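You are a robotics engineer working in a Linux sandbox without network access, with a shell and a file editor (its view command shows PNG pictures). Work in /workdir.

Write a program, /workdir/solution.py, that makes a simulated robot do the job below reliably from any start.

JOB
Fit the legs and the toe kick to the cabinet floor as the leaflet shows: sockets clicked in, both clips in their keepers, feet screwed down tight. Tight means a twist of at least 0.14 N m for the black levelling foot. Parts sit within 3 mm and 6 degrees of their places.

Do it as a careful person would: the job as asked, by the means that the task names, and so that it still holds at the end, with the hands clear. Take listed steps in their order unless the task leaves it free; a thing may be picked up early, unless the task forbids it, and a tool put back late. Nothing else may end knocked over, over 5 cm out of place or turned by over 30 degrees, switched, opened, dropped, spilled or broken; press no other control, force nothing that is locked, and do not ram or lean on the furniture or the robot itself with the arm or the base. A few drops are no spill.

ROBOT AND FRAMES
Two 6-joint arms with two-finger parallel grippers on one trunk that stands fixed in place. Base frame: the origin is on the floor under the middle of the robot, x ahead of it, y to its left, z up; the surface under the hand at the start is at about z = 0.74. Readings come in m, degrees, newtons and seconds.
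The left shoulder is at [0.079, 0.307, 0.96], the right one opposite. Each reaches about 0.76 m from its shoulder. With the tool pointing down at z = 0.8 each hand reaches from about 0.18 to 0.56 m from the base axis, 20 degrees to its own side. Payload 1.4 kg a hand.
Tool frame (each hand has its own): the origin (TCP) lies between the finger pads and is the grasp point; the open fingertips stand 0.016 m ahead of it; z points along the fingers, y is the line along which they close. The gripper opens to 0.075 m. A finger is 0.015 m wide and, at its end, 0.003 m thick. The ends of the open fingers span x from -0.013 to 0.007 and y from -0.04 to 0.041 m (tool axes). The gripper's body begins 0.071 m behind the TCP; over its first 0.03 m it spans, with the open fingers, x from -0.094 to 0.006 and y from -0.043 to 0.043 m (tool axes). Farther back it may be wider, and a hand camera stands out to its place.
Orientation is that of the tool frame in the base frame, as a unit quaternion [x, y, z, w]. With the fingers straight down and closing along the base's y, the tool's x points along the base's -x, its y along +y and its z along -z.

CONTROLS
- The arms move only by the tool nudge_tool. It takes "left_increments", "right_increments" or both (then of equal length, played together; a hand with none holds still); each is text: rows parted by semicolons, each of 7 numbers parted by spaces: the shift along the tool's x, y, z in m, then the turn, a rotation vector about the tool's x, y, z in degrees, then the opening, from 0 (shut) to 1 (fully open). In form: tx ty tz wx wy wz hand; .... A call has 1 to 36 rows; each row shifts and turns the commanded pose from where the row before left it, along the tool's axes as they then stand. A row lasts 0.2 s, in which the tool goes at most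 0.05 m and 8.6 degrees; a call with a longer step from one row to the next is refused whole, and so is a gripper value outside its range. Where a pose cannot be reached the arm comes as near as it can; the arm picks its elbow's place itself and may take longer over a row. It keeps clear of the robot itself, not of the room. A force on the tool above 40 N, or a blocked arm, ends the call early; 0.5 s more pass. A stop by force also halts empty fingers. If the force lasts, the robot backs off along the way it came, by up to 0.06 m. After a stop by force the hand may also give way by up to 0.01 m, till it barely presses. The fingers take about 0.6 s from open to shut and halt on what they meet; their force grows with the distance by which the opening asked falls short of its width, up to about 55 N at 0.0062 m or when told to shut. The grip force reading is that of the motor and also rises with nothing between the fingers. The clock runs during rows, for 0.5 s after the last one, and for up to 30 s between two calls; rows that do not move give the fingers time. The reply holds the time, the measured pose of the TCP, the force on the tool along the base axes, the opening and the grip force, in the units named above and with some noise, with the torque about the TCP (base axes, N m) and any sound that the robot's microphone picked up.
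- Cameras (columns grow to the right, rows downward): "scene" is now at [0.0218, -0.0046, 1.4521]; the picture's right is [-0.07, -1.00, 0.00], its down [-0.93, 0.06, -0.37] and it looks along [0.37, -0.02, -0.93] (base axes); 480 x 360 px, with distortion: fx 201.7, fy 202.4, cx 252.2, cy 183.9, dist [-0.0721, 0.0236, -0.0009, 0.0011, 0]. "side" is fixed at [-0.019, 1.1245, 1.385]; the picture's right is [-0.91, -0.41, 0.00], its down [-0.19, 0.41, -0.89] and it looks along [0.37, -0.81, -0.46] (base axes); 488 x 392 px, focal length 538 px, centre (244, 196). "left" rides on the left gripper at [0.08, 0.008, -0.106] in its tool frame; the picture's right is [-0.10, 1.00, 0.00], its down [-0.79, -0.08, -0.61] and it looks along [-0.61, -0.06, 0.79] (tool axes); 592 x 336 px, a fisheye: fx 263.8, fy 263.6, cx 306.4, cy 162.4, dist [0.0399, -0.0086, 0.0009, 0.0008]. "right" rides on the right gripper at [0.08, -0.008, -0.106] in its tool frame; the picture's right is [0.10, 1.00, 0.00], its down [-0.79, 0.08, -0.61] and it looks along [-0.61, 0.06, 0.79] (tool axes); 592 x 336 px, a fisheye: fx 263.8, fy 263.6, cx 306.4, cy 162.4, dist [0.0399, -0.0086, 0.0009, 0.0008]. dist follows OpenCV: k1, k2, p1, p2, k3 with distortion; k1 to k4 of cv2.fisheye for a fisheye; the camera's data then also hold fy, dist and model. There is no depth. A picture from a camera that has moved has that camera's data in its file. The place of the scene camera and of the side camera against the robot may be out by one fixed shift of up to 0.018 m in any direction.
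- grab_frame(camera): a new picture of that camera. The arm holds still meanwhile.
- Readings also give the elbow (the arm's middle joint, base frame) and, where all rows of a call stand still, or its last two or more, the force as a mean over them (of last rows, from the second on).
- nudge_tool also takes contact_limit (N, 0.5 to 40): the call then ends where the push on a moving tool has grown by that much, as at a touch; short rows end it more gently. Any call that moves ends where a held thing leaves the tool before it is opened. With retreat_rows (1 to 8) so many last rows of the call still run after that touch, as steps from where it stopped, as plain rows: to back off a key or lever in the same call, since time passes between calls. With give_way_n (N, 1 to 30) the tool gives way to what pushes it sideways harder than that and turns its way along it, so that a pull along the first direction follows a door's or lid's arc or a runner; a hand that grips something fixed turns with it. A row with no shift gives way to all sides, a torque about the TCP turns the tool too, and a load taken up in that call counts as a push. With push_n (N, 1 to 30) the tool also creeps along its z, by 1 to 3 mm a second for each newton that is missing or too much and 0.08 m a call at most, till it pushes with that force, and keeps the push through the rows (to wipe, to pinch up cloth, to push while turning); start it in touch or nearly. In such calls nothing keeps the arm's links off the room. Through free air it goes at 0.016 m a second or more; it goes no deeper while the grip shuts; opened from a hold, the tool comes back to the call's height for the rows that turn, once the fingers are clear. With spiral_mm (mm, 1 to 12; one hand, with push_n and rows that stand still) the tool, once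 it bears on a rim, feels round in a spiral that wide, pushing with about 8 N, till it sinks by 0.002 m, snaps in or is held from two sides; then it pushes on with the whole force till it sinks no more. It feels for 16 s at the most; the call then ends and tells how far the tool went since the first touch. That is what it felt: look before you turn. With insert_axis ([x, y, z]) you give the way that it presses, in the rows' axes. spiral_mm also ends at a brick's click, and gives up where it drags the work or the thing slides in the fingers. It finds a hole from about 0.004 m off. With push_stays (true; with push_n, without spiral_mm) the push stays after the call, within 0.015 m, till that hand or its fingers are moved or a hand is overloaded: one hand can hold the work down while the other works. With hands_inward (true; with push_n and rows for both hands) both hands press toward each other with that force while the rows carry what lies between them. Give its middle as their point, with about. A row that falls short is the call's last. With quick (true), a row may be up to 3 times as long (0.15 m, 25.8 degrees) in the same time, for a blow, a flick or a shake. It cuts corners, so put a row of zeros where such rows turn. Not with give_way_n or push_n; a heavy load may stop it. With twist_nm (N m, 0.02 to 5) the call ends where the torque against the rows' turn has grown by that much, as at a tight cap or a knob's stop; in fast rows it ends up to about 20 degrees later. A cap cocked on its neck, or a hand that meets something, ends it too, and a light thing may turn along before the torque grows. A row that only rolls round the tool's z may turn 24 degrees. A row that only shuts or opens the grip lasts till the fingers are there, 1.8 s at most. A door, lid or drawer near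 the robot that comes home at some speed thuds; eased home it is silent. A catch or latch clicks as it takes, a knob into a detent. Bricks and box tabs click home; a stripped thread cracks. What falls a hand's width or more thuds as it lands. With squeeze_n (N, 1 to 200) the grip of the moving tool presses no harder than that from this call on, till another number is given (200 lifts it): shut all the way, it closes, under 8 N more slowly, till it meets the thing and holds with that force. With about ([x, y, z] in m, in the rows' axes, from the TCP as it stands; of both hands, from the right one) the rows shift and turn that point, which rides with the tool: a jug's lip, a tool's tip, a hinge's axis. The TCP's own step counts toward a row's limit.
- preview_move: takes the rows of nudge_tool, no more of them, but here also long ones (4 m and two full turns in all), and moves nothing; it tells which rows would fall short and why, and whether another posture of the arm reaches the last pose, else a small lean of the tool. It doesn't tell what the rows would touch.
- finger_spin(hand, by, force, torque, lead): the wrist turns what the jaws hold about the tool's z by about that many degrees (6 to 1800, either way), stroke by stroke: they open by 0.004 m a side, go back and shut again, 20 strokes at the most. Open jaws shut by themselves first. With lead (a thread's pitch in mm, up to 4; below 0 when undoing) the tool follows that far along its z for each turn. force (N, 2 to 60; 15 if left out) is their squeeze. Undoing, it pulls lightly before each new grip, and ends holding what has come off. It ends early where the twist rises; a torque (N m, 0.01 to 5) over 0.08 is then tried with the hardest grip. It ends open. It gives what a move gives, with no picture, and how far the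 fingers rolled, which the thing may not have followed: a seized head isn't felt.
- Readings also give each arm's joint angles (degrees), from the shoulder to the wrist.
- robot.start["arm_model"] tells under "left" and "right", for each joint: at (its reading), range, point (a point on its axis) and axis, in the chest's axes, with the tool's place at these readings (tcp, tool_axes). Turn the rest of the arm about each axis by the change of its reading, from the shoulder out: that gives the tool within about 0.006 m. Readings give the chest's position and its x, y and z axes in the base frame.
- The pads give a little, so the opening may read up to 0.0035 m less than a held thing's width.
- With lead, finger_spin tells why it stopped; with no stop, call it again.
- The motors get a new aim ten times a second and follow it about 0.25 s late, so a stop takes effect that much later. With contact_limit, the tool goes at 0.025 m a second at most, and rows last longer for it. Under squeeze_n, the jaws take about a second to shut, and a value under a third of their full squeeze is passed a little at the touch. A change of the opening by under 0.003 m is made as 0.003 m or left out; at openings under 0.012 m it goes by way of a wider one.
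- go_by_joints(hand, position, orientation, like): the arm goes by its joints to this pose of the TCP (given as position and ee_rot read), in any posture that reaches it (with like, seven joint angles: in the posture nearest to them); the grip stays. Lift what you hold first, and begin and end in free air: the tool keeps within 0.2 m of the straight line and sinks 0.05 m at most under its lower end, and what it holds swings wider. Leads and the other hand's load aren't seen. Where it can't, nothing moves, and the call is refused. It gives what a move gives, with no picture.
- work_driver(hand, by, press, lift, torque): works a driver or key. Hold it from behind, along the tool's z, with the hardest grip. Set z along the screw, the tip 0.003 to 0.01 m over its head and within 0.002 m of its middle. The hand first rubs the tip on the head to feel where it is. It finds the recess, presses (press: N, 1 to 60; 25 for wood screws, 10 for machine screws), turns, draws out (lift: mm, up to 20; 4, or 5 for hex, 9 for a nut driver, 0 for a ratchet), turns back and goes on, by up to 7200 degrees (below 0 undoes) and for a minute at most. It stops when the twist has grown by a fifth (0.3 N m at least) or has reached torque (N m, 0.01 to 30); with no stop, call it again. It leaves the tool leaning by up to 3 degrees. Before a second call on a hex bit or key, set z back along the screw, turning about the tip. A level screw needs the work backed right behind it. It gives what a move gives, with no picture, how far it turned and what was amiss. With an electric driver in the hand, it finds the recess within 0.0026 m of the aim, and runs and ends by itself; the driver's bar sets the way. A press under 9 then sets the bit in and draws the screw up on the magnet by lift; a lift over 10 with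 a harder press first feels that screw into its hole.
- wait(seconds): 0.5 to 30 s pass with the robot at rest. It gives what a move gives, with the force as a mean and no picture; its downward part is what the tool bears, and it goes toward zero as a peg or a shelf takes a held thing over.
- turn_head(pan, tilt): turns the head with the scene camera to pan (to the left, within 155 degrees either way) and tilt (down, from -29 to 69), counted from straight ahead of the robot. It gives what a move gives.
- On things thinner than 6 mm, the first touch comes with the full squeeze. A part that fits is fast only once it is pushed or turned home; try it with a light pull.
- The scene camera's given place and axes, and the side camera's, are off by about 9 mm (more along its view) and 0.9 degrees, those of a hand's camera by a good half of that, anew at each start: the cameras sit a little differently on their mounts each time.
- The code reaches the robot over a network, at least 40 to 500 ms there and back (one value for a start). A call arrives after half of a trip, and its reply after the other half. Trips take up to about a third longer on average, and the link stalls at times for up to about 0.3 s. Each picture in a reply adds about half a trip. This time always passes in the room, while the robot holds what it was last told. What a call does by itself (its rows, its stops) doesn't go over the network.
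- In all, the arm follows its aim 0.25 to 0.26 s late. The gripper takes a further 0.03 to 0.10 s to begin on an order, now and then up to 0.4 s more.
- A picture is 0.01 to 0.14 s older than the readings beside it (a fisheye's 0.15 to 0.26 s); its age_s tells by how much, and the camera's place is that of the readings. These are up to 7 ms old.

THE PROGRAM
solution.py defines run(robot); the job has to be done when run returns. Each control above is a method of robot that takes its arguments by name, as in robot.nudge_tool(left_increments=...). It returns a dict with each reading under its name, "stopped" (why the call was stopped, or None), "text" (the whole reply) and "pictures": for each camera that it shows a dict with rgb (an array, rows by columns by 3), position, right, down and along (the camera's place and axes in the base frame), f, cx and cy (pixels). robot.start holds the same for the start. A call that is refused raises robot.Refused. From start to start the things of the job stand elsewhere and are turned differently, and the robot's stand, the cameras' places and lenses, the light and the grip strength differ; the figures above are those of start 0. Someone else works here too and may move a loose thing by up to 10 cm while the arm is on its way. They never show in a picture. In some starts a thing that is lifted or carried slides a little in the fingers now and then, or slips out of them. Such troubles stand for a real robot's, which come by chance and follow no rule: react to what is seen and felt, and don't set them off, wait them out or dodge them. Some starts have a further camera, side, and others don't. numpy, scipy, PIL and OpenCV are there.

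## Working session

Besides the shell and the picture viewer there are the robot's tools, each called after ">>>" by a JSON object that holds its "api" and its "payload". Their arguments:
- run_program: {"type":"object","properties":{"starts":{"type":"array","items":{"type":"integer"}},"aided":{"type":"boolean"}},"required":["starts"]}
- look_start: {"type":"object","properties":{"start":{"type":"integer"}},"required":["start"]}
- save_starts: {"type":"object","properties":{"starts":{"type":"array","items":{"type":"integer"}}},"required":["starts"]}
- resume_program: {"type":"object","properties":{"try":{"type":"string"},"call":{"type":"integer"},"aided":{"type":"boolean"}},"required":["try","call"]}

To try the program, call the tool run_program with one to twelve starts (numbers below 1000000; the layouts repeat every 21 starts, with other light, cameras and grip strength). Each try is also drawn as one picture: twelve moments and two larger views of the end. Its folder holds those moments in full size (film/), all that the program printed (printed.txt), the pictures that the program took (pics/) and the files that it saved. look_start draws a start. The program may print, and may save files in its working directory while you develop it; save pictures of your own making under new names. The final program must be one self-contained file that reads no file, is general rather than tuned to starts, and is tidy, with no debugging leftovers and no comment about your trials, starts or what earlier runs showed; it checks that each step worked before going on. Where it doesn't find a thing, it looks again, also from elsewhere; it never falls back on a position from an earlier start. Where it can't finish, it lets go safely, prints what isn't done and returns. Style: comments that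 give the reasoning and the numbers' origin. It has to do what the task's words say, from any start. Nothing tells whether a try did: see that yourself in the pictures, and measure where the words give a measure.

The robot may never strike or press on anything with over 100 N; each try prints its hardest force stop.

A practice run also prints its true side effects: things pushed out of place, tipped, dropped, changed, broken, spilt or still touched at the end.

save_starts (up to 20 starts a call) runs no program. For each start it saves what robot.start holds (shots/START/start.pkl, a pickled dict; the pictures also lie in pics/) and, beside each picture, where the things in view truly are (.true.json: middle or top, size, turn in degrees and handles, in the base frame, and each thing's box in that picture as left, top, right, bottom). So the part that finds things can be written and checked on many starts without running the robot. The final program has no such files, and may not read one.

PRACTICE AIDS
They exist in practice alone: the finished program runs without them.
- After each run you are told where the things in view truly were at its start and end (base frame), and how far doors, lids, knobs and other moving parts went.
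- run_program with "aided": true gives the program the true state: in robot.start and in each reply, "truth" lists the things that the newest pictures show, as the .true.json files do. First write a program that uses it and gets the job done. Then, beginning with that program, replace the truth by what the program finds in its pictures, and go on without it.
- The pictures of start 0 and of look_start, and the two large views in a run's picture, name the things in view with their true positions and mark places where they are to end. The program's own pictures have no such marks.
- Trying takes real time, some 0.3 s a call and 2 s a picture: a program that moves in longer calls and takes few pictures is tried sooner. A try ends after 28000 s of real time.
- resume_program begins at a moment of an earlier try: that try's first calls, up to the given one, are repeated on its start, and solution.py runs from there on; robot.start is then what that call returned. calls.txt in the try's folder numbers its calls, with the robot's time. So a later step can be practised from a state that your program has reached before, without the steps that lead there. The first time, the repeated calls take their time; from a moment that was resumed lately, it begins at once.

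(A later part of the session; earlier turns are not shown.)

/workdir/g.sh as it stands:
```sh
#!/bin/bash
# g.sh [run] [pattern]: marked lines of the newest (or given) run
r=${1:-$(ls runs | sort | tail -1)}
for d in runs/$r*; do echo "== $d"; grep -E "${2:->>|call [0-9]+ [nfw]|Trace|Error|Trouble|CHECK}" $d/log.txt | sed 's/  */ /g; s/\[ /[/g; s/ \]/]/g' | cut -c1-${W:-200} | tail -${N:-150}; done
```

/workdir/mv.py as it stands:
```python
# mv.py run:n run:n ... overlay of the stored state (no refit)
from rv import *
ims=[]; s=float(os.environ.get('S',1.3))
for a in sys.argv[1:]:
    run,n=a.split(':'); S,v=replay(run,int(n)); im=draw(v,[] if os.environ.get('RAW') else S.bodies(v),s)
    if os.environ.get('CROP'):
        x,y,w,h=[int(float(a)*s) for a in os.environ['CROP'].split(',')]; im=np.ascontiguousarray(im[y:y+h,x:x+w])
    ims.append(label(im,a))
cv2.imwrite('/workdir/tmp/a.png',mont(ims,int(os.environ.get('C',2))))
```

```bash
cd /workdir && ./g.sh
```

```text
== runs/040_start37
 543 >> 1 [4.47 -2.21 5.34 -0.14 1.89 0.86] 
 544 >> 2 [6.34 -4. 9.23 -0.75 2.36 0.92] 
 545 >> 3 [8.16 -2.69 9.69 0.23 3.6 0.36] 
 547 >> 4 [9.68 -3.18 11.06 0.87 3.49 0.84] [-0.02 -0.29 0.77 -0.15 -0. 0.]
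 548 >> 5 [11.57 -2.11 10.16 2.35 4.72 0.92] 
 548 >> 6 [10.19 -0.69 9.31 3.22 5.91 2.05] 
 549 >> 7 [11.76 -2.64 16.69 2.54 7.12 3.53] 
 551 >> 8 [11.68 -1.65 17.53 3.5 8.29 3.95] [-0.14 1.42 -1.59 0.57 0.39 0.06]
 552 >> 7 [10.48 -0.62 14.14 4.29 8.7 4.66] 
 553 >> 6 [9. -0.22 11.55 4.02 8.34 4.47] 
 554 >> 5 [9.9 -1.2 14.04 3.1 8.41 4.53] 
 556 >> 4 [9.18 0.21 11.62 2.9 8.01 4.4] [-0.06 -1.06 1.13 -0.48 0.06 0.02]
 557 >> 3 [8.57 0.24 6.36 2.7 7.79 3.95] 
 557 >> 2 [8.2 -0.6 6.52 0.43 6.34 1.75] 
 558 >> 1 [6.1 0.48 1.02 0.82 5.54 1.1] 
 560 >> 0 [4.99 -1.27 4.67 -0.8 4.74 0.8] [-0.12 0.29 -0.18 -0.04 -0. 0.04]
 561 >> -1 [3.93 -2.07 4.85 -2.17 3.13 -1.18] 
 561 >> -2 [2.85 -2.48 4.51 -2.47 2.31 -2.78] 
 562 >> -3 [2.23 -4.95 1.52 -3.04 2.12 -3.2] 
 564 >> -4 [1.21 -6.12 2.41 -4.03 0.86 -3.22] [-0.1 0.41 -1.27 0.27 -0. 0.03]
 565 >> -5 [-0.57 -5.21 -2.65 -3.69 0.06 -4.89] 
 566 >> -6 [-0.64 -5.98 -5.4 -4.99 -1.03 -5.17] 
 566 >> -7 [-1.54 -4.36 -9.04 -4.9 -2.33 -7.47] 
 568 >> -8 [-3.23 -5.97 -7.51 -6.4 -3.55 -7.54] [-0.32 -1.94 3.12 -1.75 0.15 0.15]
 569 >> -7 [-2.57 -6.95 -6.83 -7.65 -3.41 -8.03] 
 570 >> -6 [-1.55 -7.44 -5.45 -7.92 -3.4 -8.04] 
 571 >> -5 [-0.46 -6.98 0.26 -7.57 -3.18 -7.81] 
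 573 >> -4 [-0.98 -6.1 -1.42 -5.47 -2.93 -7.05] [-0.04 -0.97 1.35 -0.58 0.05 0.03]
 574 >> -3 [1.3 -5.29 -2.51 -4.38 -2.57 -7.47] 
 574 >> -2 [2.89 -8.73 6.64 -5.22 -1.77 -6.05] 
 575 >> -1 [3.06 -5.01 0.97 -3.05 -0.09 -5.79] 
 577 >> 0 [4.1 -6.03 4.06 -3.29 -0.17 -4.19] [1.65 1.8 -0.64 0.56 -0.09 -0.21]
 578 >> 1 [5.24 -2.38 3.53 -1.33 1.36 -4.24] 
 578 >> 2 [5.11 2.46 -3.01 1.66 2.84 -1.92] 
```

```bash
cd /workdir; F='s/  */ /g; s/\[ /[/g; s/ \]/]/g'; grep -B9 "check_board" runs/039_start36/log.txt | grep -E "picture|see|check_b" | sed "$F" | cut -c1-150 | head -40; S=1.4 python3 mv.py 039_start36:65 039_start36:66 039_start36:78 039_start36:79 >/dev/null
```

```text
 586 picture 65 left call 382
 590 see True q0.71 s0.62 n461 c0.49 [2.1 -0.9 0.2] [-0.8 -0.1 0.2] toe kick [-1 -4 0] y-0 t1/0 d0.30
 593 picture 66 left call 385
 594 see False q0.47 s0.46 n144 c0.57 [-0. 0. 0.] [0. 0. 0.] toe kick [-1 -4 0] y-0 t0/0 d0.30
 596 picture 67 left call 388
 598 see True q0.75 s0.75 n313 c0.45 [-0.2 0.1 -0.] [-0.2 0. -0.2] toe kick [-1 -4 0] y-0 t0/0 d0.29
 598 >> check_board [0.4 -0. -0.1] [-0.1 0.1 0.] TRUE [0.1 1.5 -0.5] y0 t0
 635 picture 72 left call 415
 638 see True q0.68 s0.58 n566 c0.64 [-0.1 -0.3 0.6] [-0.8 -0. 0.2] toe kick [-1 -4 1] y0 t1/0 d0.34
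 641 picture 73 left call 418
 643 see True q0.51 s0.48 n154 c0.56 [-47.2 -0.1 0.2] [-0.5 -0.1 -0.1] toe kick [2 43 0] y-0 t1/0 d0.26
 643 >> check_board [-46.9 -0.6 0.2] [-0.5 -0. 0.1] TRUE [0. 1.5 -0.5] y0 t0
 689 picture 78 left call 454
 692 see True q0.67 s0.63 n439 c0.49 [1.5 1.3 -0.1] [-0.6 -0.1 0.4] toe kick [-1 -4 0] y0 t1/0 d0.30
 695 picture 79 left call 457
 697 see True q0.55 s0.53 n167 c0.56 [2.6 -0.4 0.1] [-0.3 -0.1 0.1] toe kick [-1 -6 0] y0 t0/0 d0.27
 697 >> check_board [1.8 2.5 0.] [-0.3 -0. 0.4] TRUE [-1.2 4.5 -0.5] y0 t0
 728 picture 83 left call 484
 731 see True q0.70 s0.64 n471 c0.55 [2.9 -0.1 0.1] [-0.7 -0. 0.4] toe kick [-1 -4 0] y-0 t1/0 d0.30
 734 picture 84 left call 487
 736 see True q0.56 s0.54 n178 c0.55 [-55. 0.2 0.] [-0.4 -0. -0.1] toe kick [3 51 0] y-0 t0/0 d0.27
 736 >> check_board [-55.4 -0.6 -0.1] [-0.4 0. 0.1] TRUE [-1. 1.5 -0.5] y0 t0
 777 picture 89 left call 522
 781 see True q0.65 s0.56 n433 c0.52 [1.6 -0.1 0.3] [-0.8 0. 0.6] toe kick [-1 -4 0] y-0 t1/0 d0.30
 784 picture 90 left call 525
 786 see True q0.53 s0.52 n162 c0.55 [-55. 0.3 -0.] [-0.3 -0. -0.] toe kick [3 51 0] y-0 t0/0 d0.27
 786 >> check_board [-55.5 0.6 -0.1] [-0.2 -0. 0.2] TRUE [-1.1 2.5 -0.5] y0 t0
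 827 picture 95 left call 561
 829 see False q0.64 s0.46 n542 c0.65 [0. -0. 0.] [0. 0. 0.] toe kick [-2 -1 0] y-1 t0/0 d0.20
 832 picture 96 left call 564
 834 see True q0.64 s0.63 n390 c0.66 [2.5 0.1 0.7] [-0. 0.2 0.4] toe kick [-2 -3 1] y-0 t0/0 d0.37
 837 picture 97 left call 567
 839 see True q0.50 s0.48 n156 c0.53 [-52.5 0.1 -0.] [-0.4 -0. 0.1] toe kick [2 49 0] y-0 t0/0 d0.27
 839 >> check_board [-52.6 0.1 -0.1] [-0.4 0. 0.1] TRUE [-0.1 2.5 -0.5] y0 t0
 876 picture 102 left call 598
 880 see True q0.49 s0.48 n411 c0.63 [2.6 -7.6 0.1] [-0.1 0.1 0.6] toe kick [0 -3 0] y0 t0/0 d0.34
 883 picture 103 left call 601
 884 see False q0.39 s0.37 n157 c0.50 [0. 0. 0.] [0. 0. 0.] toe kick [0 -3 0] y0 t0/0 d0.34
 886 picture 104 left call 604
 887 see True q0.78 s0.77 n316 c0.66 [0.1 -1.2 -0.4] [0.1 0. -0.1] toe kick [-1 -3 0] y0 t0/0 d0.28
```

View /workdir/tmp/a.png

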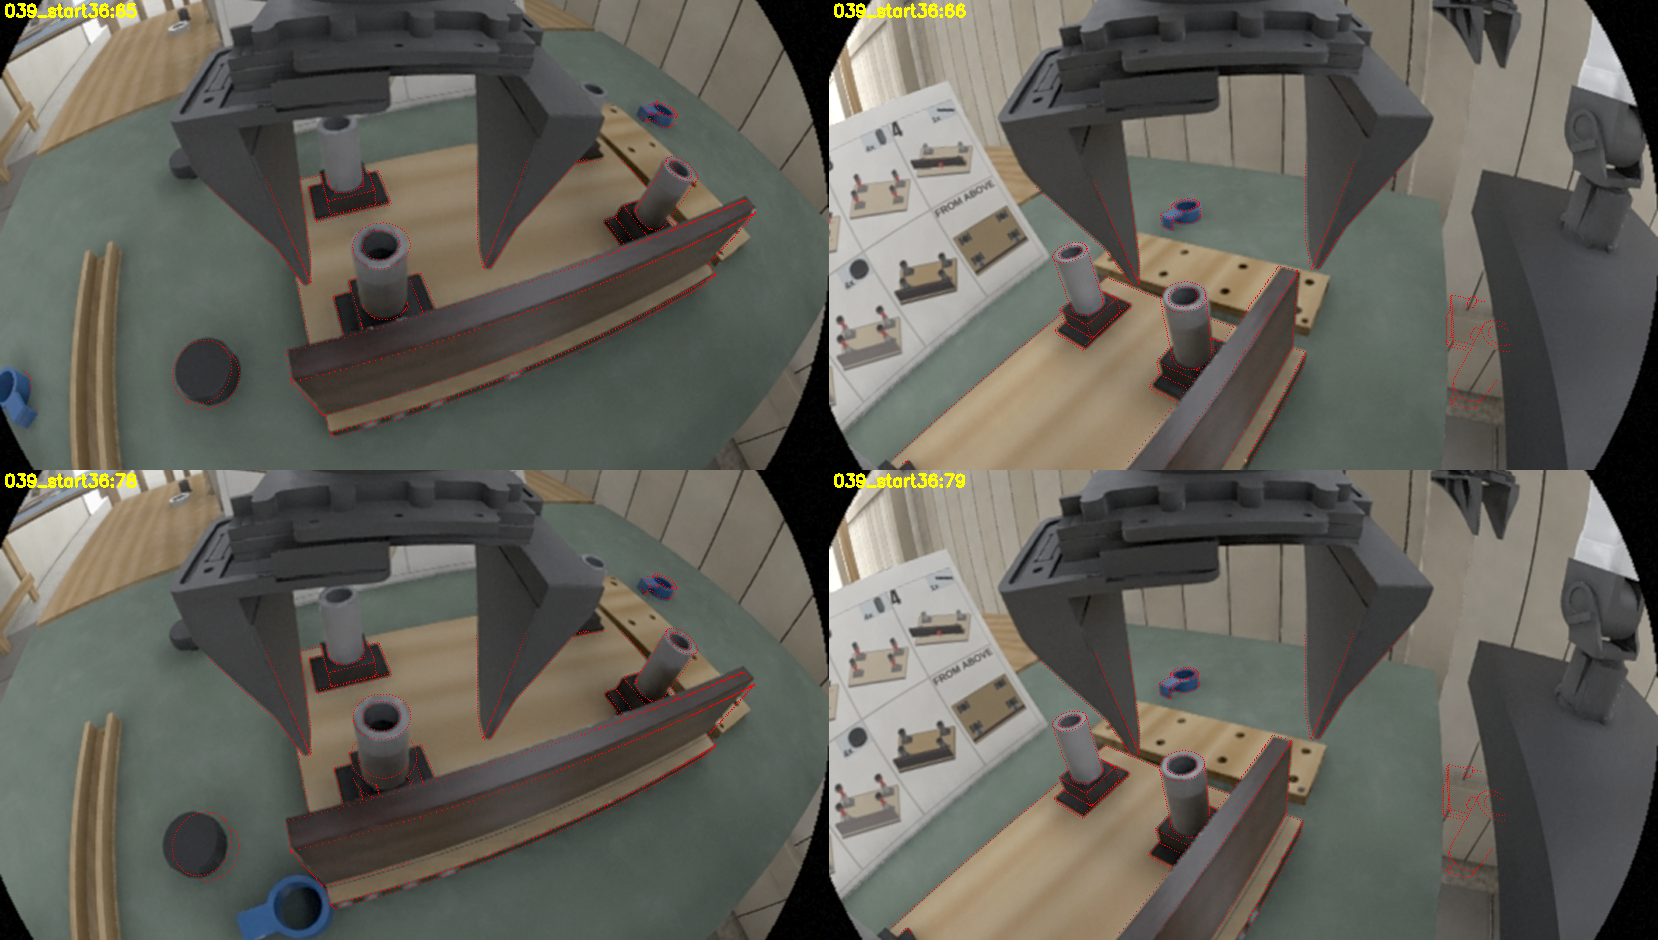

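```bash
cd /workdir && F='s/  */ /g; s/\[ /[/g; s/ \]/]/g'; grep -B7 -A22 "TROUBLE the socket slipped" runs/039_start37/log.txt | grep -v learn | sed "$F" | cut -c1-170; echo ...; grep -B22 -m1 "TROUBLE no good view of a socket" runs/039_start37/log.txt | grep -v learn| sed "$F" | cut -c1-170; echo ...; grep -B24 -m1 "TROUBLE no good view of a foot" runs/039_start37/log.txt | grep -v learn| sed "$F" | cut -c1-170; echo ...;  grep -B20 -m1 "TROUBLE no good view of a leg" runs/039_start39/log.txt | grep -v learn| sed "$F" | cut -c1-170
```

```text
 185 picture 22 right call 103
 185 see True q0.60 s0.60 n63 c0.88 [-1.4 1.2 -0.3] [0.3 -0.2 0.2] socket [3 5 1] y1 t1/0 d0.34
 186 add socket [4 4 1] y-0 t1/0 d0.20
 186 plan socket [563 -522 757] right c2.9 g12 w0.0 lean23 room12 roll3 -> lean22 room23 roll-9 [428 -201 758] final 0.0s
 188 settle 1 [-1.6 1. -0.7] [0.2 0.3 0.]
 188 settle 1 [-1.4 0. 1.2] [0. -0.5 -0.2]
 190 call 108 nudge_tool {} stopped in row 3 (right hand): the held thing left the tool; the commanded pose is now the measured one
 190 !! TROUBLE the socket slipped out of the fingers call 108 pic 22 attempt step fit_socket bring carry_out grasp follow send
 190 CHECKPOINT 108
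 194 picture 23 scene call 111
 197 picture 24 right call 114
 198 add socket [1 5 2] y1 t0/0 d0.28
 199 CHECKPOINT 114
 199 == STEP socket [428. -202.] call 114 t264 cpu31
 199 plan socket [567 -523 758] right c5.9 g12 w0.0 lean23 room11 roll2 -> lean22 room23 roll-10 [428 -202 758] final 0.4s
 203 picture 25 right call 117
 203 see True q0.62 s0.62 n76 c0.88 [1. 0.5 -0.] [0.4 0.3 0.] socket [3 6 1] y1 t0/0 d0.33
 203 add socket [3 6 2] y-0 t31/31 d0.17
 204 see False q0.04 s0.03 n9 c0.04 [0. 0. 0.] [0. 0. 0.] socket [60 27 2] y4 t0/31 d0.28
 204 plan socket [510 -544 758] right c3.4 g48 w0.3 lean31 room29 roll-82 -> lean0 room29 roll75 [428 -202 758] final 0.0s
 207 picture 26 right call 120
 207 see True q0.72 s0.72 n198 c0.91 [0.7 -1.5 1.2] [-0.2 0.7 -0.2] socket [1 6 3] y0 t31/31 d0.19
 208 add clip [2 4 0] y-0 t0/0 d0.18
 208 plan socket [508 -544 759] right c2.5 g48 w0.3 lean31 room29 roll-81 -> lean0 room29 roll75 [428 -202 758] final 0.0s
 211 settle 3 [-3.1 1.3 -1.2] [0.3 0.2 -0.5]
 211 settle 1 [0.5 0.1 -1.2] [-0.1 0. 0.3]
 213 >> grasped socket w40.9 call 127
 223 picture 27 right call 131
...
 267 add socket [3 9 1] y2 t32/31 d0.22
 267 plan SCOOP socket [772 -429 757] right c19.5 w44 lean60 [-10.7 78.5 53.5 -8.6 -11.1 -93.7] [-93.8 34.7 -0.]
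 273 picture 33 right call 169
 273 see True q0.59 s0.58 n125 c0.88 [-2.1 3.2 -0.7] [0.2 -2.1 -2.3] socket [-1 7 3] y-1 t32/31 d0.21
 273 plan SCOOP socket [768 -431 759] right c19.5 w44 lean60 [-8.2 77.4 55.5 -9.6 3.9 94.9] [-100. 0.9 -0.]
 280 picture 34 right call 173
 280 see True q0.59 s0.58 n112 c0.90 [0.5 -1. 1.1] [-0.3 1.6 2.6] socket [1 7 3] y2 t32/31 d0.22
 280 plan SCOOP socket [770 -431 759] right c19.5 w44 lean60 [-10.8 77.7 54.7 -9.1 -11.1 -93.7] [-93.7 34.9 -0.]
 286 picture 35 right call 177
 286 see True q0.61 s0.61 n131 c0.86 [-0.6 -0.1 -0.9] [-0.2 -1.6 -1.7] socket [0 7 2] y-1 t31/31 d0.21
 286 plan SCOOP socket [769 -431 758] right c19.5 w43 lean60 [-8.2 77.8 54.9 -9.3 3.9 94.9] [-100. 0.9 -0.]
 292 picture 36 right call 181
 292 see True q0.59 s0.58 n115 c0.90 [1.2 -0.6 0.7] [0.1 2. 1.7] socket [1 8 2] y2 t32/31 d0.22
 292 plan SCOOP socket [770 -430 758] right c19.5 w44 lean60 [-10.8 78. 54.4 -8.9 -11.1 -93.7] [-93.7 34.8 -0.]
 298 picture 37 right call 185
 298 see True q0.61 s0.60 n131 c0.86 [-1.2 0.9 -1.1] [-0.1 -1.8 -1.7] socket [0 7 2] y-0 t31/31 d0.21
 298 plan SCOOP socket [769 -431 758] right c19.5 w43 lean60 [-8.2 77.7 55.2 -9.5 3.9 94.9] [-100. 0.9 -0.]
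 304 picture 38 right call 189
 304 see True q0.60 s0.59 n117 c0.90 [-0.3 -0.9 1.] [-0.1 1.5 1.3] socket [1 6 2] y2 t31/31 d0.22
 304 plan SCOOP socket [770 -432 758] right c19.5 w44 lean60 [-10.9 78. 54.4 -9. -11.1 -93.7] [-93.7 35. -0.]
 310 picture 39 right call 193
 310 see True q0.65 s0.64 n139 c0.87 [-0.1 -0. -0.9] [0.4 -1.8 -1.] socket [0 6 2] y-0 t32/31 d0.21
 310 !! TROUBLE no good view of a socket call 193 pic 39 attempt step fit_socket bring approach
...
1870 add foot [0 4 2] y0 t1/0 d0.20
1870 plan foot [560 233 756] left c8.0 g24 w0.0 lean0 room11 roll-107 -> lean0 room18 roll80 [220 -140 740] STAGE 0.2s
1873 picture 198 left call 1366
1873 see True q0.58 s0.56 n43 c0.85 [2.8 0.5 0.7] [0.3 2.9 0.] foot [4 5 3] y0 t3/0 d0.31
1874 add foot [2 7 3] y0 t0/0 d0.20
1875 plan foot [361 261 758] left c7.6 g24 w0.0 lean0 room21 roll-74 -> lean0 room18 roll80 [220 -140 740] STAGE 0.2s
1878 picture 199 left call 1369
1878 see True q0.69 s0.67 n61 c0.78 [-5.9 -1.9 -1.7] [-0.8 -1.8 0.] foot [-4 5 2] y0 t2/0 d0.28
1879 add foot [0 4 3] y0 t1/0 d0.20
1880 plan foot [560 233 757] left c8.0 g24 w0.0 lean0 room11 roll-107 -> lean0 room18 roll80 [220 -140 740] STAGE 0.2s
1882 picture 200 left call 1372
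1882 see True q0.59 s0.57 n42 c0.84 [3.7 0.7 -0.1] [0.5 2.4 0.] foot [5 5 3] y0 t2/0 d0.31
1884 add foot [2 7 3] y0 t1/0 d0.20
1884 plan foot [362 261 758] left c7.7 g24 w0.0 lean0 room21 roll-74 -> lean0 room18 roll80 [220 -140 740] STAGE 0.2s
1886 picture 201 left call 1375
1886 see True q0.68 s0.65 n58 c0.78 [-5.5 -2.3 -1.8] [-1. -1.8 0.] foot [-4 5 1] y0 t2/0 d0.28
1888 add foot [1 5 3] y0 t0/0 d0.20
1888 plan foot [560 233 756] left c8.1 g24 w0.0 lean0 room11 roll-107 -> lean0 room18 roll80 [220 -140 740] STAGE 0.2s
1891 picture 202 left call 1378
1891 see True q0.56 s0.55 n38 c0.87 [2.9 0.1 -0.3] [-0.1 2.5 0.] foot [4 5 3] y0 t2/0 d0.31
1893 add foot [2 6 3] y0 t1/0 d0.20
1893 !! TROUBLE no good view of a foot call 1378 pic 202 attempt step fit_foot bring approach
...
 560 plan leg [197 421 781] left c2.0 g265 w0.0 lean8 room11 roll-32 -> lean7 room26 roll12 [364 171 764] final 0.0s
 563 picture 80 left call 405
 563 see True q0.83 s0.83 n76 c0.87 [0.6 -0.3 0.1] [0.3 -0.2 -0.] foot [-4 -1 5] y0 t0/0 d0.25
 563 see True q0.65 s0.65 n36 c0.73 [-0.1 -0.1 0.7] [-0.1 -0.9 0.] foot [-6 6 7] y0 t1/0 d0.29
 564 plan leg [197 421 781] left c2.0 g265 w0.0 lean8 room11 roll-32 -> lean7 room26 roll12 [364 171 764] final 0.1s
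 565 picture 81 left call 408
 566 see True q0.84 s0.83 n77 c0.86 [0.2 -0. -0.] [0.1 -0.8 -0.] foot [-4 -1 5] y0 t1/0 d0.25
 566 see True q0.64 s0.64 n36 c0.70 [0. -0. 0.2] [0.2 -0.2 0.] foot [-6 6 7] y0 t0/0 d0.29
 566 plan leg [197 421 781] left c2.0 g265 w0.0 lean8 room11 roll-32 -> lean7 room26 roll12 [364 171 764] final 0.1s
 568 picture 82 left call 411
 568 see True q0.81 s0.81 n75 c0.87 [-0.3 0.5 -0.1] [0.1 -0.7 -0.] foot [-4 -1 5] y0 t1/0 d0.25
 569 see True q0.59 s0.59 n33 c0.71 [0.3 0.2 -0.3] [-0.3 -1.2 -0.] foot [-6 6 6] y0 t1/0 d0.29
 569 plan leg [197 421 781] left c2.0 g265 w0.0 lean8 room11 roll-32 -> lean7 room26 roll12 [364 171 764] final 0.1s
 571 picture 83 left call 414
 571 see True q0.83 s0.83 n77 c0.87 [0.4 0.1 0.1] [0. -0.7 -0.] foot [-4 0 5] y0 t1/0 d0.25
 571 see True q0.70 s0.69 n43 c0.73 [1. -0.3 -0.4] [-0.6 -1.4 -0.] foot [-6 6 6] y0 t1/0 d0.29
 572 !! TROUBLE no good view of a leg call 414 pic 83 attempt step fit_leg bring approach
```

```bash
cd /workdir && F='s/  */ /g; s/\[ /[/g; s/ \]/]/g'; tail -22 runs/039_start39/log.txt | grep -v learn | head -14 | sed "$F" | cut -c1-250; echo ...; grep -B12 -m2 "TROUBLE the fingers closed" runs/039_start40/log.txt | grep -v learn | sed "$F" | cut -c1-170; echo ...; sed -n '/STEP toe kick/,$p' runs/039_start40/log.txt | grep -v learn | head -50 | sed "$F" | cut -c1-200;  S=1.4 python3 mv.py 039_start39:80 039_start39:83 >/dev/null
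```

```text
Traceback (most recent call last):
 File "solution.py", line 2651, in run
 try: f(Spy(robot))
 ~^^^^^^^^^^^^
 File "solution.py", line 2563, in run
 job.work()
 ~~~~~~~~^^
 File "solution.py", line 2533, in work
 in_order = (in_order or self.attempt(self.recover)) and self.attempt(self.step, *self.open_steps()[0])
 ~~~~~~~~~~~~^^^^^^^^^^^^^^^^^^^^^^^^^^^^^^^^^^
 File "solution.py", line 2514, in attempt
 self.note(trouble)
 ~~~~~~~~~^^^^^^^^^
...
 256 >> measure 29 True q0.77 [0.2 0.6 1.3] [-0.5 0.2 -0.2] TRUE [0.8 -0.5 0.5] y-0 t0
 256 == result socket True [0.2 0.6 1.3] [-0.5 0.2 -0.2] TRUE [0.8 -0.5 0.5] y-0 t0
 256 CHECKPOINT 136
 256 == STEP socket [368. 84.] call 136 t314 cpu43
 257 plan socket [210 -204 758] left c7.4 g7 w0.0 lean15 room4 roll114 -> lean15 room21 roll31 [368 84 758] final 0.4s
 265 picture 30 left call 141
 265 see True q0.79 s0.78 n222 c0.91 [-0.7 1.2 1.8] [-0. -0.2 -0.2] socket [1 -1 4] y0 t0/0 d0.21
 266 plan socket [210 -205 760] left c6.4 g7 w0.0 lean15 room4 roll114 -> lean15 room21 roll31 [368 84 758] final 0.8s
 270 settle 3 [3.8 -0.1 -4.8] [0.2 -1.3 -0.]
 271 call 146 nudge_tool {} stopped in row 5 (left hand): the force on the tool passed its limit at 42 N (the readings are from after the stop); the commanded pose is now
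 271 settle 1 [6.9 0.5 -25.2] [0.9 -3.3 -0.7]
 272 !! TROUBLE the fingers closed to 0.000 m on the socket call 147 pic 30 attempt step fit_socket bring carry_out grasp close_on
--
 279 picture 31 scene call 151
 280 CHECKPOINT 151
 280 == STEP socket [368. 84.] call 151 t358 cpu45
 280 plan socket [210 -205 760] right c7.9 g7 w0.0 lean15 room16 roll7 -> lean15 room27 roll-72 [380 -40 769] STAGE 0.4s
 285 picture 32 right call 154
 285 see True q0.74 s0.74 n213 c0.90 [1.2 0.8 1.1] [-0.1 0.5 0.3] socket [-1 -1 5] y0 t0/0 d0.21
 285 plan socket [208 -205 761] right c6.9 g7 w0.0 lean15 room16 roll6 -> lean15 room27 roll-72 [380 -40 769] STAGE 0.4s
 289 settle 3 [6.7 5.8 -4.] [1.4 -2.1 -1.1]
 290 call 159 nudge_tool {} stopped in row 2 (right hand): the force on the tool passed its limit at 47 N (the readings are from after the stop); the commanded pose is no
 290 settle 1 [13.8 4.3 -23.8] [0.2 -4.5 -1.5]
 291 !! TROUBLE the fingers closed to 0.000 m on the socket call 160 pic 32 attempt step fit_socket bring carry_out grasp close_on
...
 500 == STEP toe kick [314. -47.] call 317 t696 cpu64
 500 plan toe kick [232 125 782] right c2.1 g185 w0.0 lean8 room19 roll19 -> lean7 room27 roll42 [314 -47 758] final 0.0s
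 505 picture 57 right call 321
 506 see False q0.39 s0.39 n229 c0.01 [0. 0. 0.] [0. 0. 0.] toe kick [33 65 28] y-1 t0/90 d0.28
 506 see True q0.66 s0.65 n44 c0.78 [0.6 -3.4 -1.3] [1. -1.9 0.] foot [-4 -3 1] y0 t2/0 d0.41
 506 plan toe kick [232 125 782] right c1.2 g185 w0.0 lean8 room19 roll19 -> lean7 room27 roll42 [314 -46 758] final 0.0s
 508 picture 58 right call 324
 510 see False q0.39 s0.38 n227 c0.01 [0. 0. 0.] [0. 0. 0.] toe kick [33 65 28] y-1 t0/90 d0.28
 511 see True q0.66 s0.65 n43 c0.78 [-1.2 -0.7 0.9] [1.2 -1.3 0.] foot [-6 -4 2] y0 t2/0 d0.41
 511 plan toe kick [232 125 782] right c1.2 g185 w0.0 lean8 room19 roll19 -> lean7 room27 roll42 [314 -46 758] final 0.0s
 513 picture 59 right call 327
 514 see False q0.38 s0.38 n225 c0.01 [0. 0. 0.] [0. 0. 0.] toe kick [33 65 28] y-1 t0/90 d0.28
 514 see True q0.66 s0.66 n43 c0.77 [-0.9 -0.6 1.1] [0.9 -0.9 0.] foot [-7 -5 3] y0 t1/0 d0.40
 514 plan toe kick [232 125 782] right c1.2 g185 w0.0 lean8 room19 roll19 -> lean7 room27 roll42 [314 -46 758] final 0.0s
 516 picture 60 right call 330
 517 see False q0.39 s0.39 n227 c0.01 [0. 0. 0.] [0. 0. 0.] toe kick [33 65 28] y-1 t0/90 d0.28
 517 see True q0.69 s0.68 n45 c0.78 [-0.6 -0.5 0.7] [0.7 -0.9 0.] foot [-8 -6 4] y0 t1/0 d0.40
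 517 plan toe kick [232 125 782] right c1.2 g185 w0.0 lean8 room19 roll19 -> lean7 room27 roll42 [314 -46 758] final 0.0s
 520 picture 61 right call 333
 521 see False q0.38 s0.38 n225 c0.01 [0. 0. 0.] [0. 0. 0.] toe kick [33 65 28] y-1 t0/90 d0.28
 521 see True q0.67 s0.67 n44 c0.78 [-0.9 -0.2 0.7] [0.4 -1. 0.] foot [-9 -6 5] y0 t1/0 d0.40
 522 plan toe kick [232 125 782] right c1.2 g185 w0.0 lean8 room19 roll19 -> lean7 room27 roll42 [314 -46 758] final 0.1s
 524 picture 62 right call 336
 525 see False q0.39 s0.39 n227 c0.01 [0. 0. 0.] [0. 0. 0.] toe kick [33 65 28] y-1 t0/90 d0.28
 525 see True q0.69 s0.69 n45 c0.76 [-0. -0.8 0.2] [0.6 -1.1 0.] foot [-9 -7 5] y0 t1/0 d0.40
 525 plan toe kick [232 125 782] right c1.2 g185 w0.0 lean8 room19 roll19 -> lean7 room27 roll42 [314 -46 758] final 0.0s
 527 picture 63 right call 339
 528 see False q0.38 s0.38 n223 c0.01 [0. 0. 0.] [0. 0. 0.] toe kick [33 65 28] y-1 t0/90 d0.28
 528 see True q0.66 s0.66 n44 c0.76 [-0.4 0.5 0.2] [0.6 -0.7 0.] foot [-10 -7 5] y0 t1/0 d0.40
 528 plan toe kick [232 125 782] right c1.2 g185 w0.0 lean8 room19 roll19 -> lean7 room27 roll42 [314 -46 758] final 0.0s
 531 picture 64 right call 342
 531 see False q0.39 s0.39 n229 c0.01 [0. 0. 0.] [0. 0. 0.] toe kick [33 65 28] y-1 t0/90 d0.28
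 531 see True q0.68 s0.68 n45 c0.76 [0.1 0.1 0.1] [0.4 -0.5 0.] foot [-10 -7 5] y0 t1/0 d0.40
 532 !! TROUBLE no good view of a toe kick call 342 pic 64 attempt step fit_board place_board bring approach
 532 CHECKPOINT 342
 535 picture 65 scene call 344
 535 CHECKPOINT 344
 535 == STEP toe kick [314. -46.] call 344 t757 cpu73
 535 plan toe kick [232 125 782] left c2.1 g164 w0.0 lean0 room17 roll-34 -> lean0 room18 roll-30 [314 -46 758] final 0.0s
 538 picture 66 left call 347
 539 see False q0.44 s0.43 n249 c0.02 [0. 0. 0.] [0. 0. 0.] toe kick [33 65 28] y-1 t0/90 d0.28
 539 plan toe kick [232 125 782] left c1.2 g164 w0.0 lean0 room17 roll-34 -> lean0 room18 roll-30 [314 -46 758] final 0.0s
 541 picture 67 left call 350
 542 see False q0.45 s0.44 n256 c0.02 [0. 0. 0.] [0. 0. 0.] toe kick [33 65 28] y-1 t0/90 d0.28
 542 plan toe kick [232 125 782] left c1.2 g164 w0.0 lean0 room17 roll-34 -> lean0 room18 roll-30 [313 -46 758] final 0.0s
 545 picture 68 left call 353
 545 see False q0.44 s0.43 n248 c0.02 [0. 0. 0.] [0. 0. 0.] toe kick [33 65 28] y-1 t0/90 d0.28
 546 plan toe kick [232 125 782] left c1.2 g164 w0.0 lean0 room17 roll-34 -> lean0 room18 roll-30 [313 -46 758] final 0.0s
 548 picture 69 left call 356
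 549 see False q0.08 s0.08 n47 c0.28 [0. 0. 0.] [0. 0. 0.] toe kick [33 65 28] y-1 t0/90 d0.28
```

View /workdir/tmp/a.png

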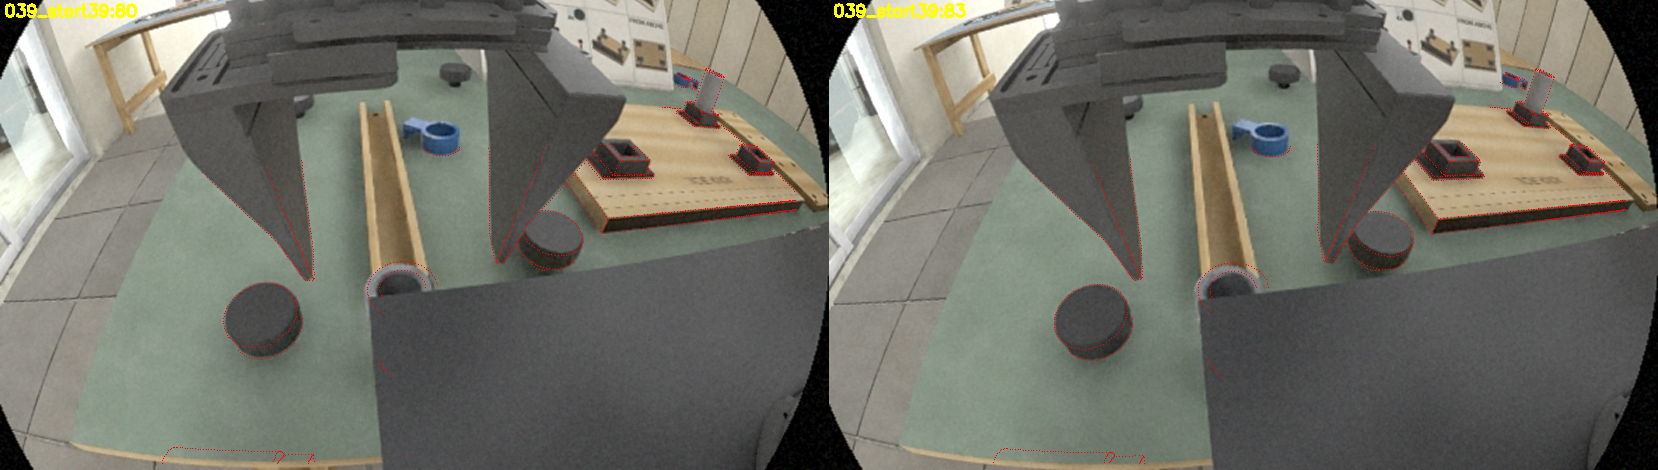

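```bash
cd /workdir && F='s/  */ /g; s/\[ /[/g; s/ \]/]/g'; grep -E "toe kick" runs/039_start40/log.txt | head -22 | sed "$F" | cut -c1-130; grep -A3 "CHECKPOINT  *14[0-9]" runs/039_start40/log.txt | head; echo ...; grep -B12 "TROUBLE the left arm was stopped" runs/039_start39/log.txt | grep -v learn | sed "$F" | cut -c1-290; echo ...; sed -n '/draw_panel/,$p' runs/039_start41/log.txt | grep -E "TROUBLE|STEP|plan |== |>> watch|>> work|call [0-9]+ nudge" | grep -vE "leg" | sed "$F" | cut -c1-200 | head -70 | awk 'NR<16 || !/work|watch/'
```

```text
 135 add toe kick [2 66 4] y0 t1/0 d0.28
 135 == survey panel err [-0.4 -0.5 0.2] 0.2 15 [] socket [2 1 -1] y0 t31/31 d0.30; socket [0 1 -1] y1 t0/0 d0.36; clip [-1 0 1] y
 325 see False q0.45 s0.42 n149 c0.85 [0. 0. 0.] [0. 0. 0.] toe kick [33 65 28] y-1 t0/90 d0.28
 500 == STEP toe kick [314. -47.] call 317 t696 cpu64
 500 plan toe kick [232 125 782] right c2.1 g185 w0.0 lean8 room19 roll19 -> lean7 room27 roll42 [314 -47 758] final 0.0s
 506 see False q0.39 s0.39 n229 c0.01 [0. 0. 0.] [0. 0. 0.] toe kick [33 65 28] y-1 t0/90 d0.28
 506 plan toe kick [232 125 782] right c1.2 g185 w0.0 lean8 room19 roll19 -> lean7 room27 roll42 [314 -46 758] final 0.0s
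 510 see False q0.39 s0.38 n227 c0.01 [0. 0. 0.] [0. 0. 0.] toe kick [33 65 28] y-1 t0/90 d0.28
 511 plan toe kick [232 125 782] right c1.2 g185 w0.0 lean8 room19 roll19 -> lean7 room27 roll42 [314 -46 758] final 0.0s
 514 see False q0.38 s0.38 n225 c0.01 [0. 0. 0.] [0. 0. 0.] toe kick [33 65 28] y-1 t0/90 d0.28
 514 plan toe kick [232 125 782] right c1.2 g185 w0.0 lean8 room19 roll19 -> lean7 room27 roll42 [314 -46 758] final 0.0s
 517 see False q0.39 s0.39 n227 c0.01 [0. 0. 0.] [0. 0. 0.] toe kick [33 65 28] y-1 t0/90 d0.28
 517 plan toe kick [232 125 782] right c1.2 g185 w0.0 lean8 room19 roll19 -> lean7 room27 roll42 [314 -46 758] final 0.0s
 521 see False q0.38 s0.38 n225 c0.01 [0. 0. 0.] [0. 0. 0.] toe kick [33 65 28] y-1 t0/90 d0.28
 522 plan toe kick [232 125 782] right c1.2 g185 w0.0 lean8 room19 roll19 -> lean7 room27 roll42 [314 -46 758] final 0.1s
 525 see False q0.39 s0.39 n227 c0.01 [0. 0. 0.] [0. 0. 0.] toe kick [33 65 28] y-1 t0/90 d0.28
 525 plan toe kick [232 125 782] right c1.2 g185 w0.0 lean8 room19 roll19 -> lean7 room27 roll42 [314 -46 758] final 0.0s
 528 see False q0.38 s0.38 n223 c0.01 [0. 0. 0.] [0. 0. 0.] toe kick [33 65 28] y-1 t0/90 d0.28
 528 plan toe kick [232 125 782] right c1.2 g185 w0.0 lean8 room19 roll19 -> lean7 room27 roll42 [314 -46 758] final 0.0s
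 531 see False q0.39 s0.39 n229 c0.01 [0. 0. 0.] [0. 0. 0.] toe kick [33 65 28] y-1 t0/90 d0.28
 532 !! TROUBLE no good view of a toe kick call 342 pic 64 attempt step fit_board place_board bring approach
 535 == STEP toe kick [314. -46.] call 344 t757 cpu73
 272 CHECKPOINT  147
 279 picture 31 scene call 151
 279   learn panel_in q0.81 s0.81 n410 [ 0.7 -0.7 -0.1] [-0.   0.1  0.1] off  panel err [-0.5  0.2  0.1] 0.3
 280 CHECKPOINT  151
...
1185 picture 161 left call 861
1186 see True q0.65 s0.65 n81 c0.85 [0.2 0.3 -1.] [0.5 -2.1 0.] foot [-4 4 0] y0 t1/1 d0.16
1186 >> watch 161 q0.65 [-3.4 -7.3 35.9] [0.4 -0.9 -1.3] TRUE [-0.2 -4.6 36.1] y-7 t1
1187 settle 2 [0.5 0.4 -0.1] [0.1 0. -0.1]
1190 picture 162 left call 865
1190 see True q0.67 s0.67 n85 c0.88 [-0.1 0. 0.] [0.1 0.2 -0.] foot [-5 3 1] y0 t0/2 d0.16
1190 >> watch 162 q0.67 [-0.3 0.5 21.7] [0. 0.1 0.2] TRUE [2.7 4.5 21.1] y-6 t2
1193 settle 3 [0.5 0.5 0.7] [-0.2 -0.1 -0.1]
1201 >> work 869 [-2.8 -1.8 8.8] [-0.2 1.1 -0.3] F [-0.3 -1.3 1.6] T [0.06, 0.04, -0.01] w46.2
1203 call 872 nudge_tool {} left hand out of reach, approached as far as the arm can: row 3 (row 3: the arm can't take that pose from this posture; short by 0.003 m and 0.0 degrees)
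1203 !! TROUBLE the left arm was stopped on its way: out of reach call 872 pic 162 attempt step fit_foot let_go withdraw follow
...
 343 == draw_panel [-90. 0. 0.] call 202
 345 plan toe kick [304 63 782] left c1.9 g164 w0.0 lean0 room28 roll-37 -> lean0 room29 roll-31 [260 20 740] STAGE 2.2s
 354 plan toe kick [303 64 782] left c0.9 g164 w0.0 lean0 room28 roll-37 -> lean0 room29 roll-31 [260 20 740] STAGE 1.6s
 365 >> watch 37 q0.83 [52.1 379.2 7.6] [0.6 0.1 177.5] TRUE [50.7 369.3 7.5] y177 t0
 391 >> watch 39 q0.63 [100.9 91.4 1.4] [-0. 0.6 42.5] TRUE [101.5 91.9 2.] y43 t0
 496 == done draw_panel [472.6 -26.1 757.7] [0. 0. 91.5] panel err [0.6 -3.1 -0.3] -0.5
 514 >> watch 45 q0.64 [-1.4 0.1 43.] [-0.3 0.1 -0.8] TRUE [-2.3 0.6 43.] y-2 t0
 522 >> watch 46 q0.70 [0.1 1.5 23.2] [-0.3 0.3 -0.1] TRUE [0.8 1.4 23.] y-1 t0
 563 >> watch 53 q0.54 [-2.6 1.3 37.4] [0.1 0.6 30.2] TRUE [-2.2 0.5 37.] y28 t1
 569 >> watch 54 q0.69 [0.1 0.3 23.] [-0.3 0.2 -0.3] TRUE [-0.2 -0.6 22.] y-2 t0
 595 >> watch 57 q0.70 [4.5 2. 41.9] [-0. -0.5 1.] TRUE [3.9 0.5 41.] y2 t1
 603 >> watch 58 q0.66 [-0.1 1. 23.9] [-0.1 0. 0.6] TRUE [-1.1 -0.4 23.] y0 t1
 644 >> watch 65 q0.48 [-0.9 1.6 40.5] [0.3 1.2 36.8] TRUE [-0.1 -0.4 40.] y36 t1
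 650 >> watch 66 q0.65 [0.2 0.1 23.7] [0.2 0. -0.9] TRUE [-1.2 -1.4 23.] y-2 t1
 684 >> watch 69 q0.51 [-4.1 0.2 41.3] [-0.1 1. -21.2] TRUE [-4. -0.5 41.] y-22 t1
 786 == STEP toe kick [573. -24.] call 527 t1079 cpu88
 788 plan toe kick [266 21 782] right c12.5 g184 w0.0 lean0 room28 roll27 -> lean0 room19 roll29 [260 -140 740] STAGE 1.8s
 800 plan toe kick [264 21 783] right c11.5 g184 w0.0 lean0 room28 roll27 -> lean0 room19 roll29 [260 -140 740] STAGE 2.1s
 819 plan toe kick [267 -144 781] right c7.7 g140 w0.5 lean30 room21 roll19 -> lean30 room7 roll-108 [572 -24 758] final 0.0s
 824 plan toe kick [270 -130 783] right c7.2 g140 w0.5 lean30 room19 roll19 -> lean30 room7 roll-108 [572 -24 758] final 0.0s
 830 !! TROUBLE no free way for the right hand call 557 pic 86 attempt step fit_board place_board bring carry_out travel route
 830 !! TROUBLE no free way for the right hand call 557 pic 86 attempt recover look_round overview park travel route
 830 !! TROUBLE no free way for the right hand call 557 pic 86 attempt recover look_round overview park travel route
 831 !! TROUBLE no free way for the right hand call 557 pic 86 attempt recover look_round overview park travel route
 831 !! TROUBLE no free way for the right hand call 557 pic 86 attempt recover look_round overview park travel route
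 831 !! TROUBLE no free way for the right hand call 557 pic 86 attempt recover look_round overview park travel route
 if Dev.troubles>=MAX_TROUBLES: raise TooMany('too many troubles')
```

```bash
cd /workdir && S=1.4 python3 mv.py 039_start40:30 039_start40:32 039_start40:33 039_start40:57 >/dev/null; sed -n '/^PLATFORM/,/^SOCKET_PL\|^$/p;/^ARM_BASES/,/^$/p' src/p2_shapes.py
```

```text
(no output)
```

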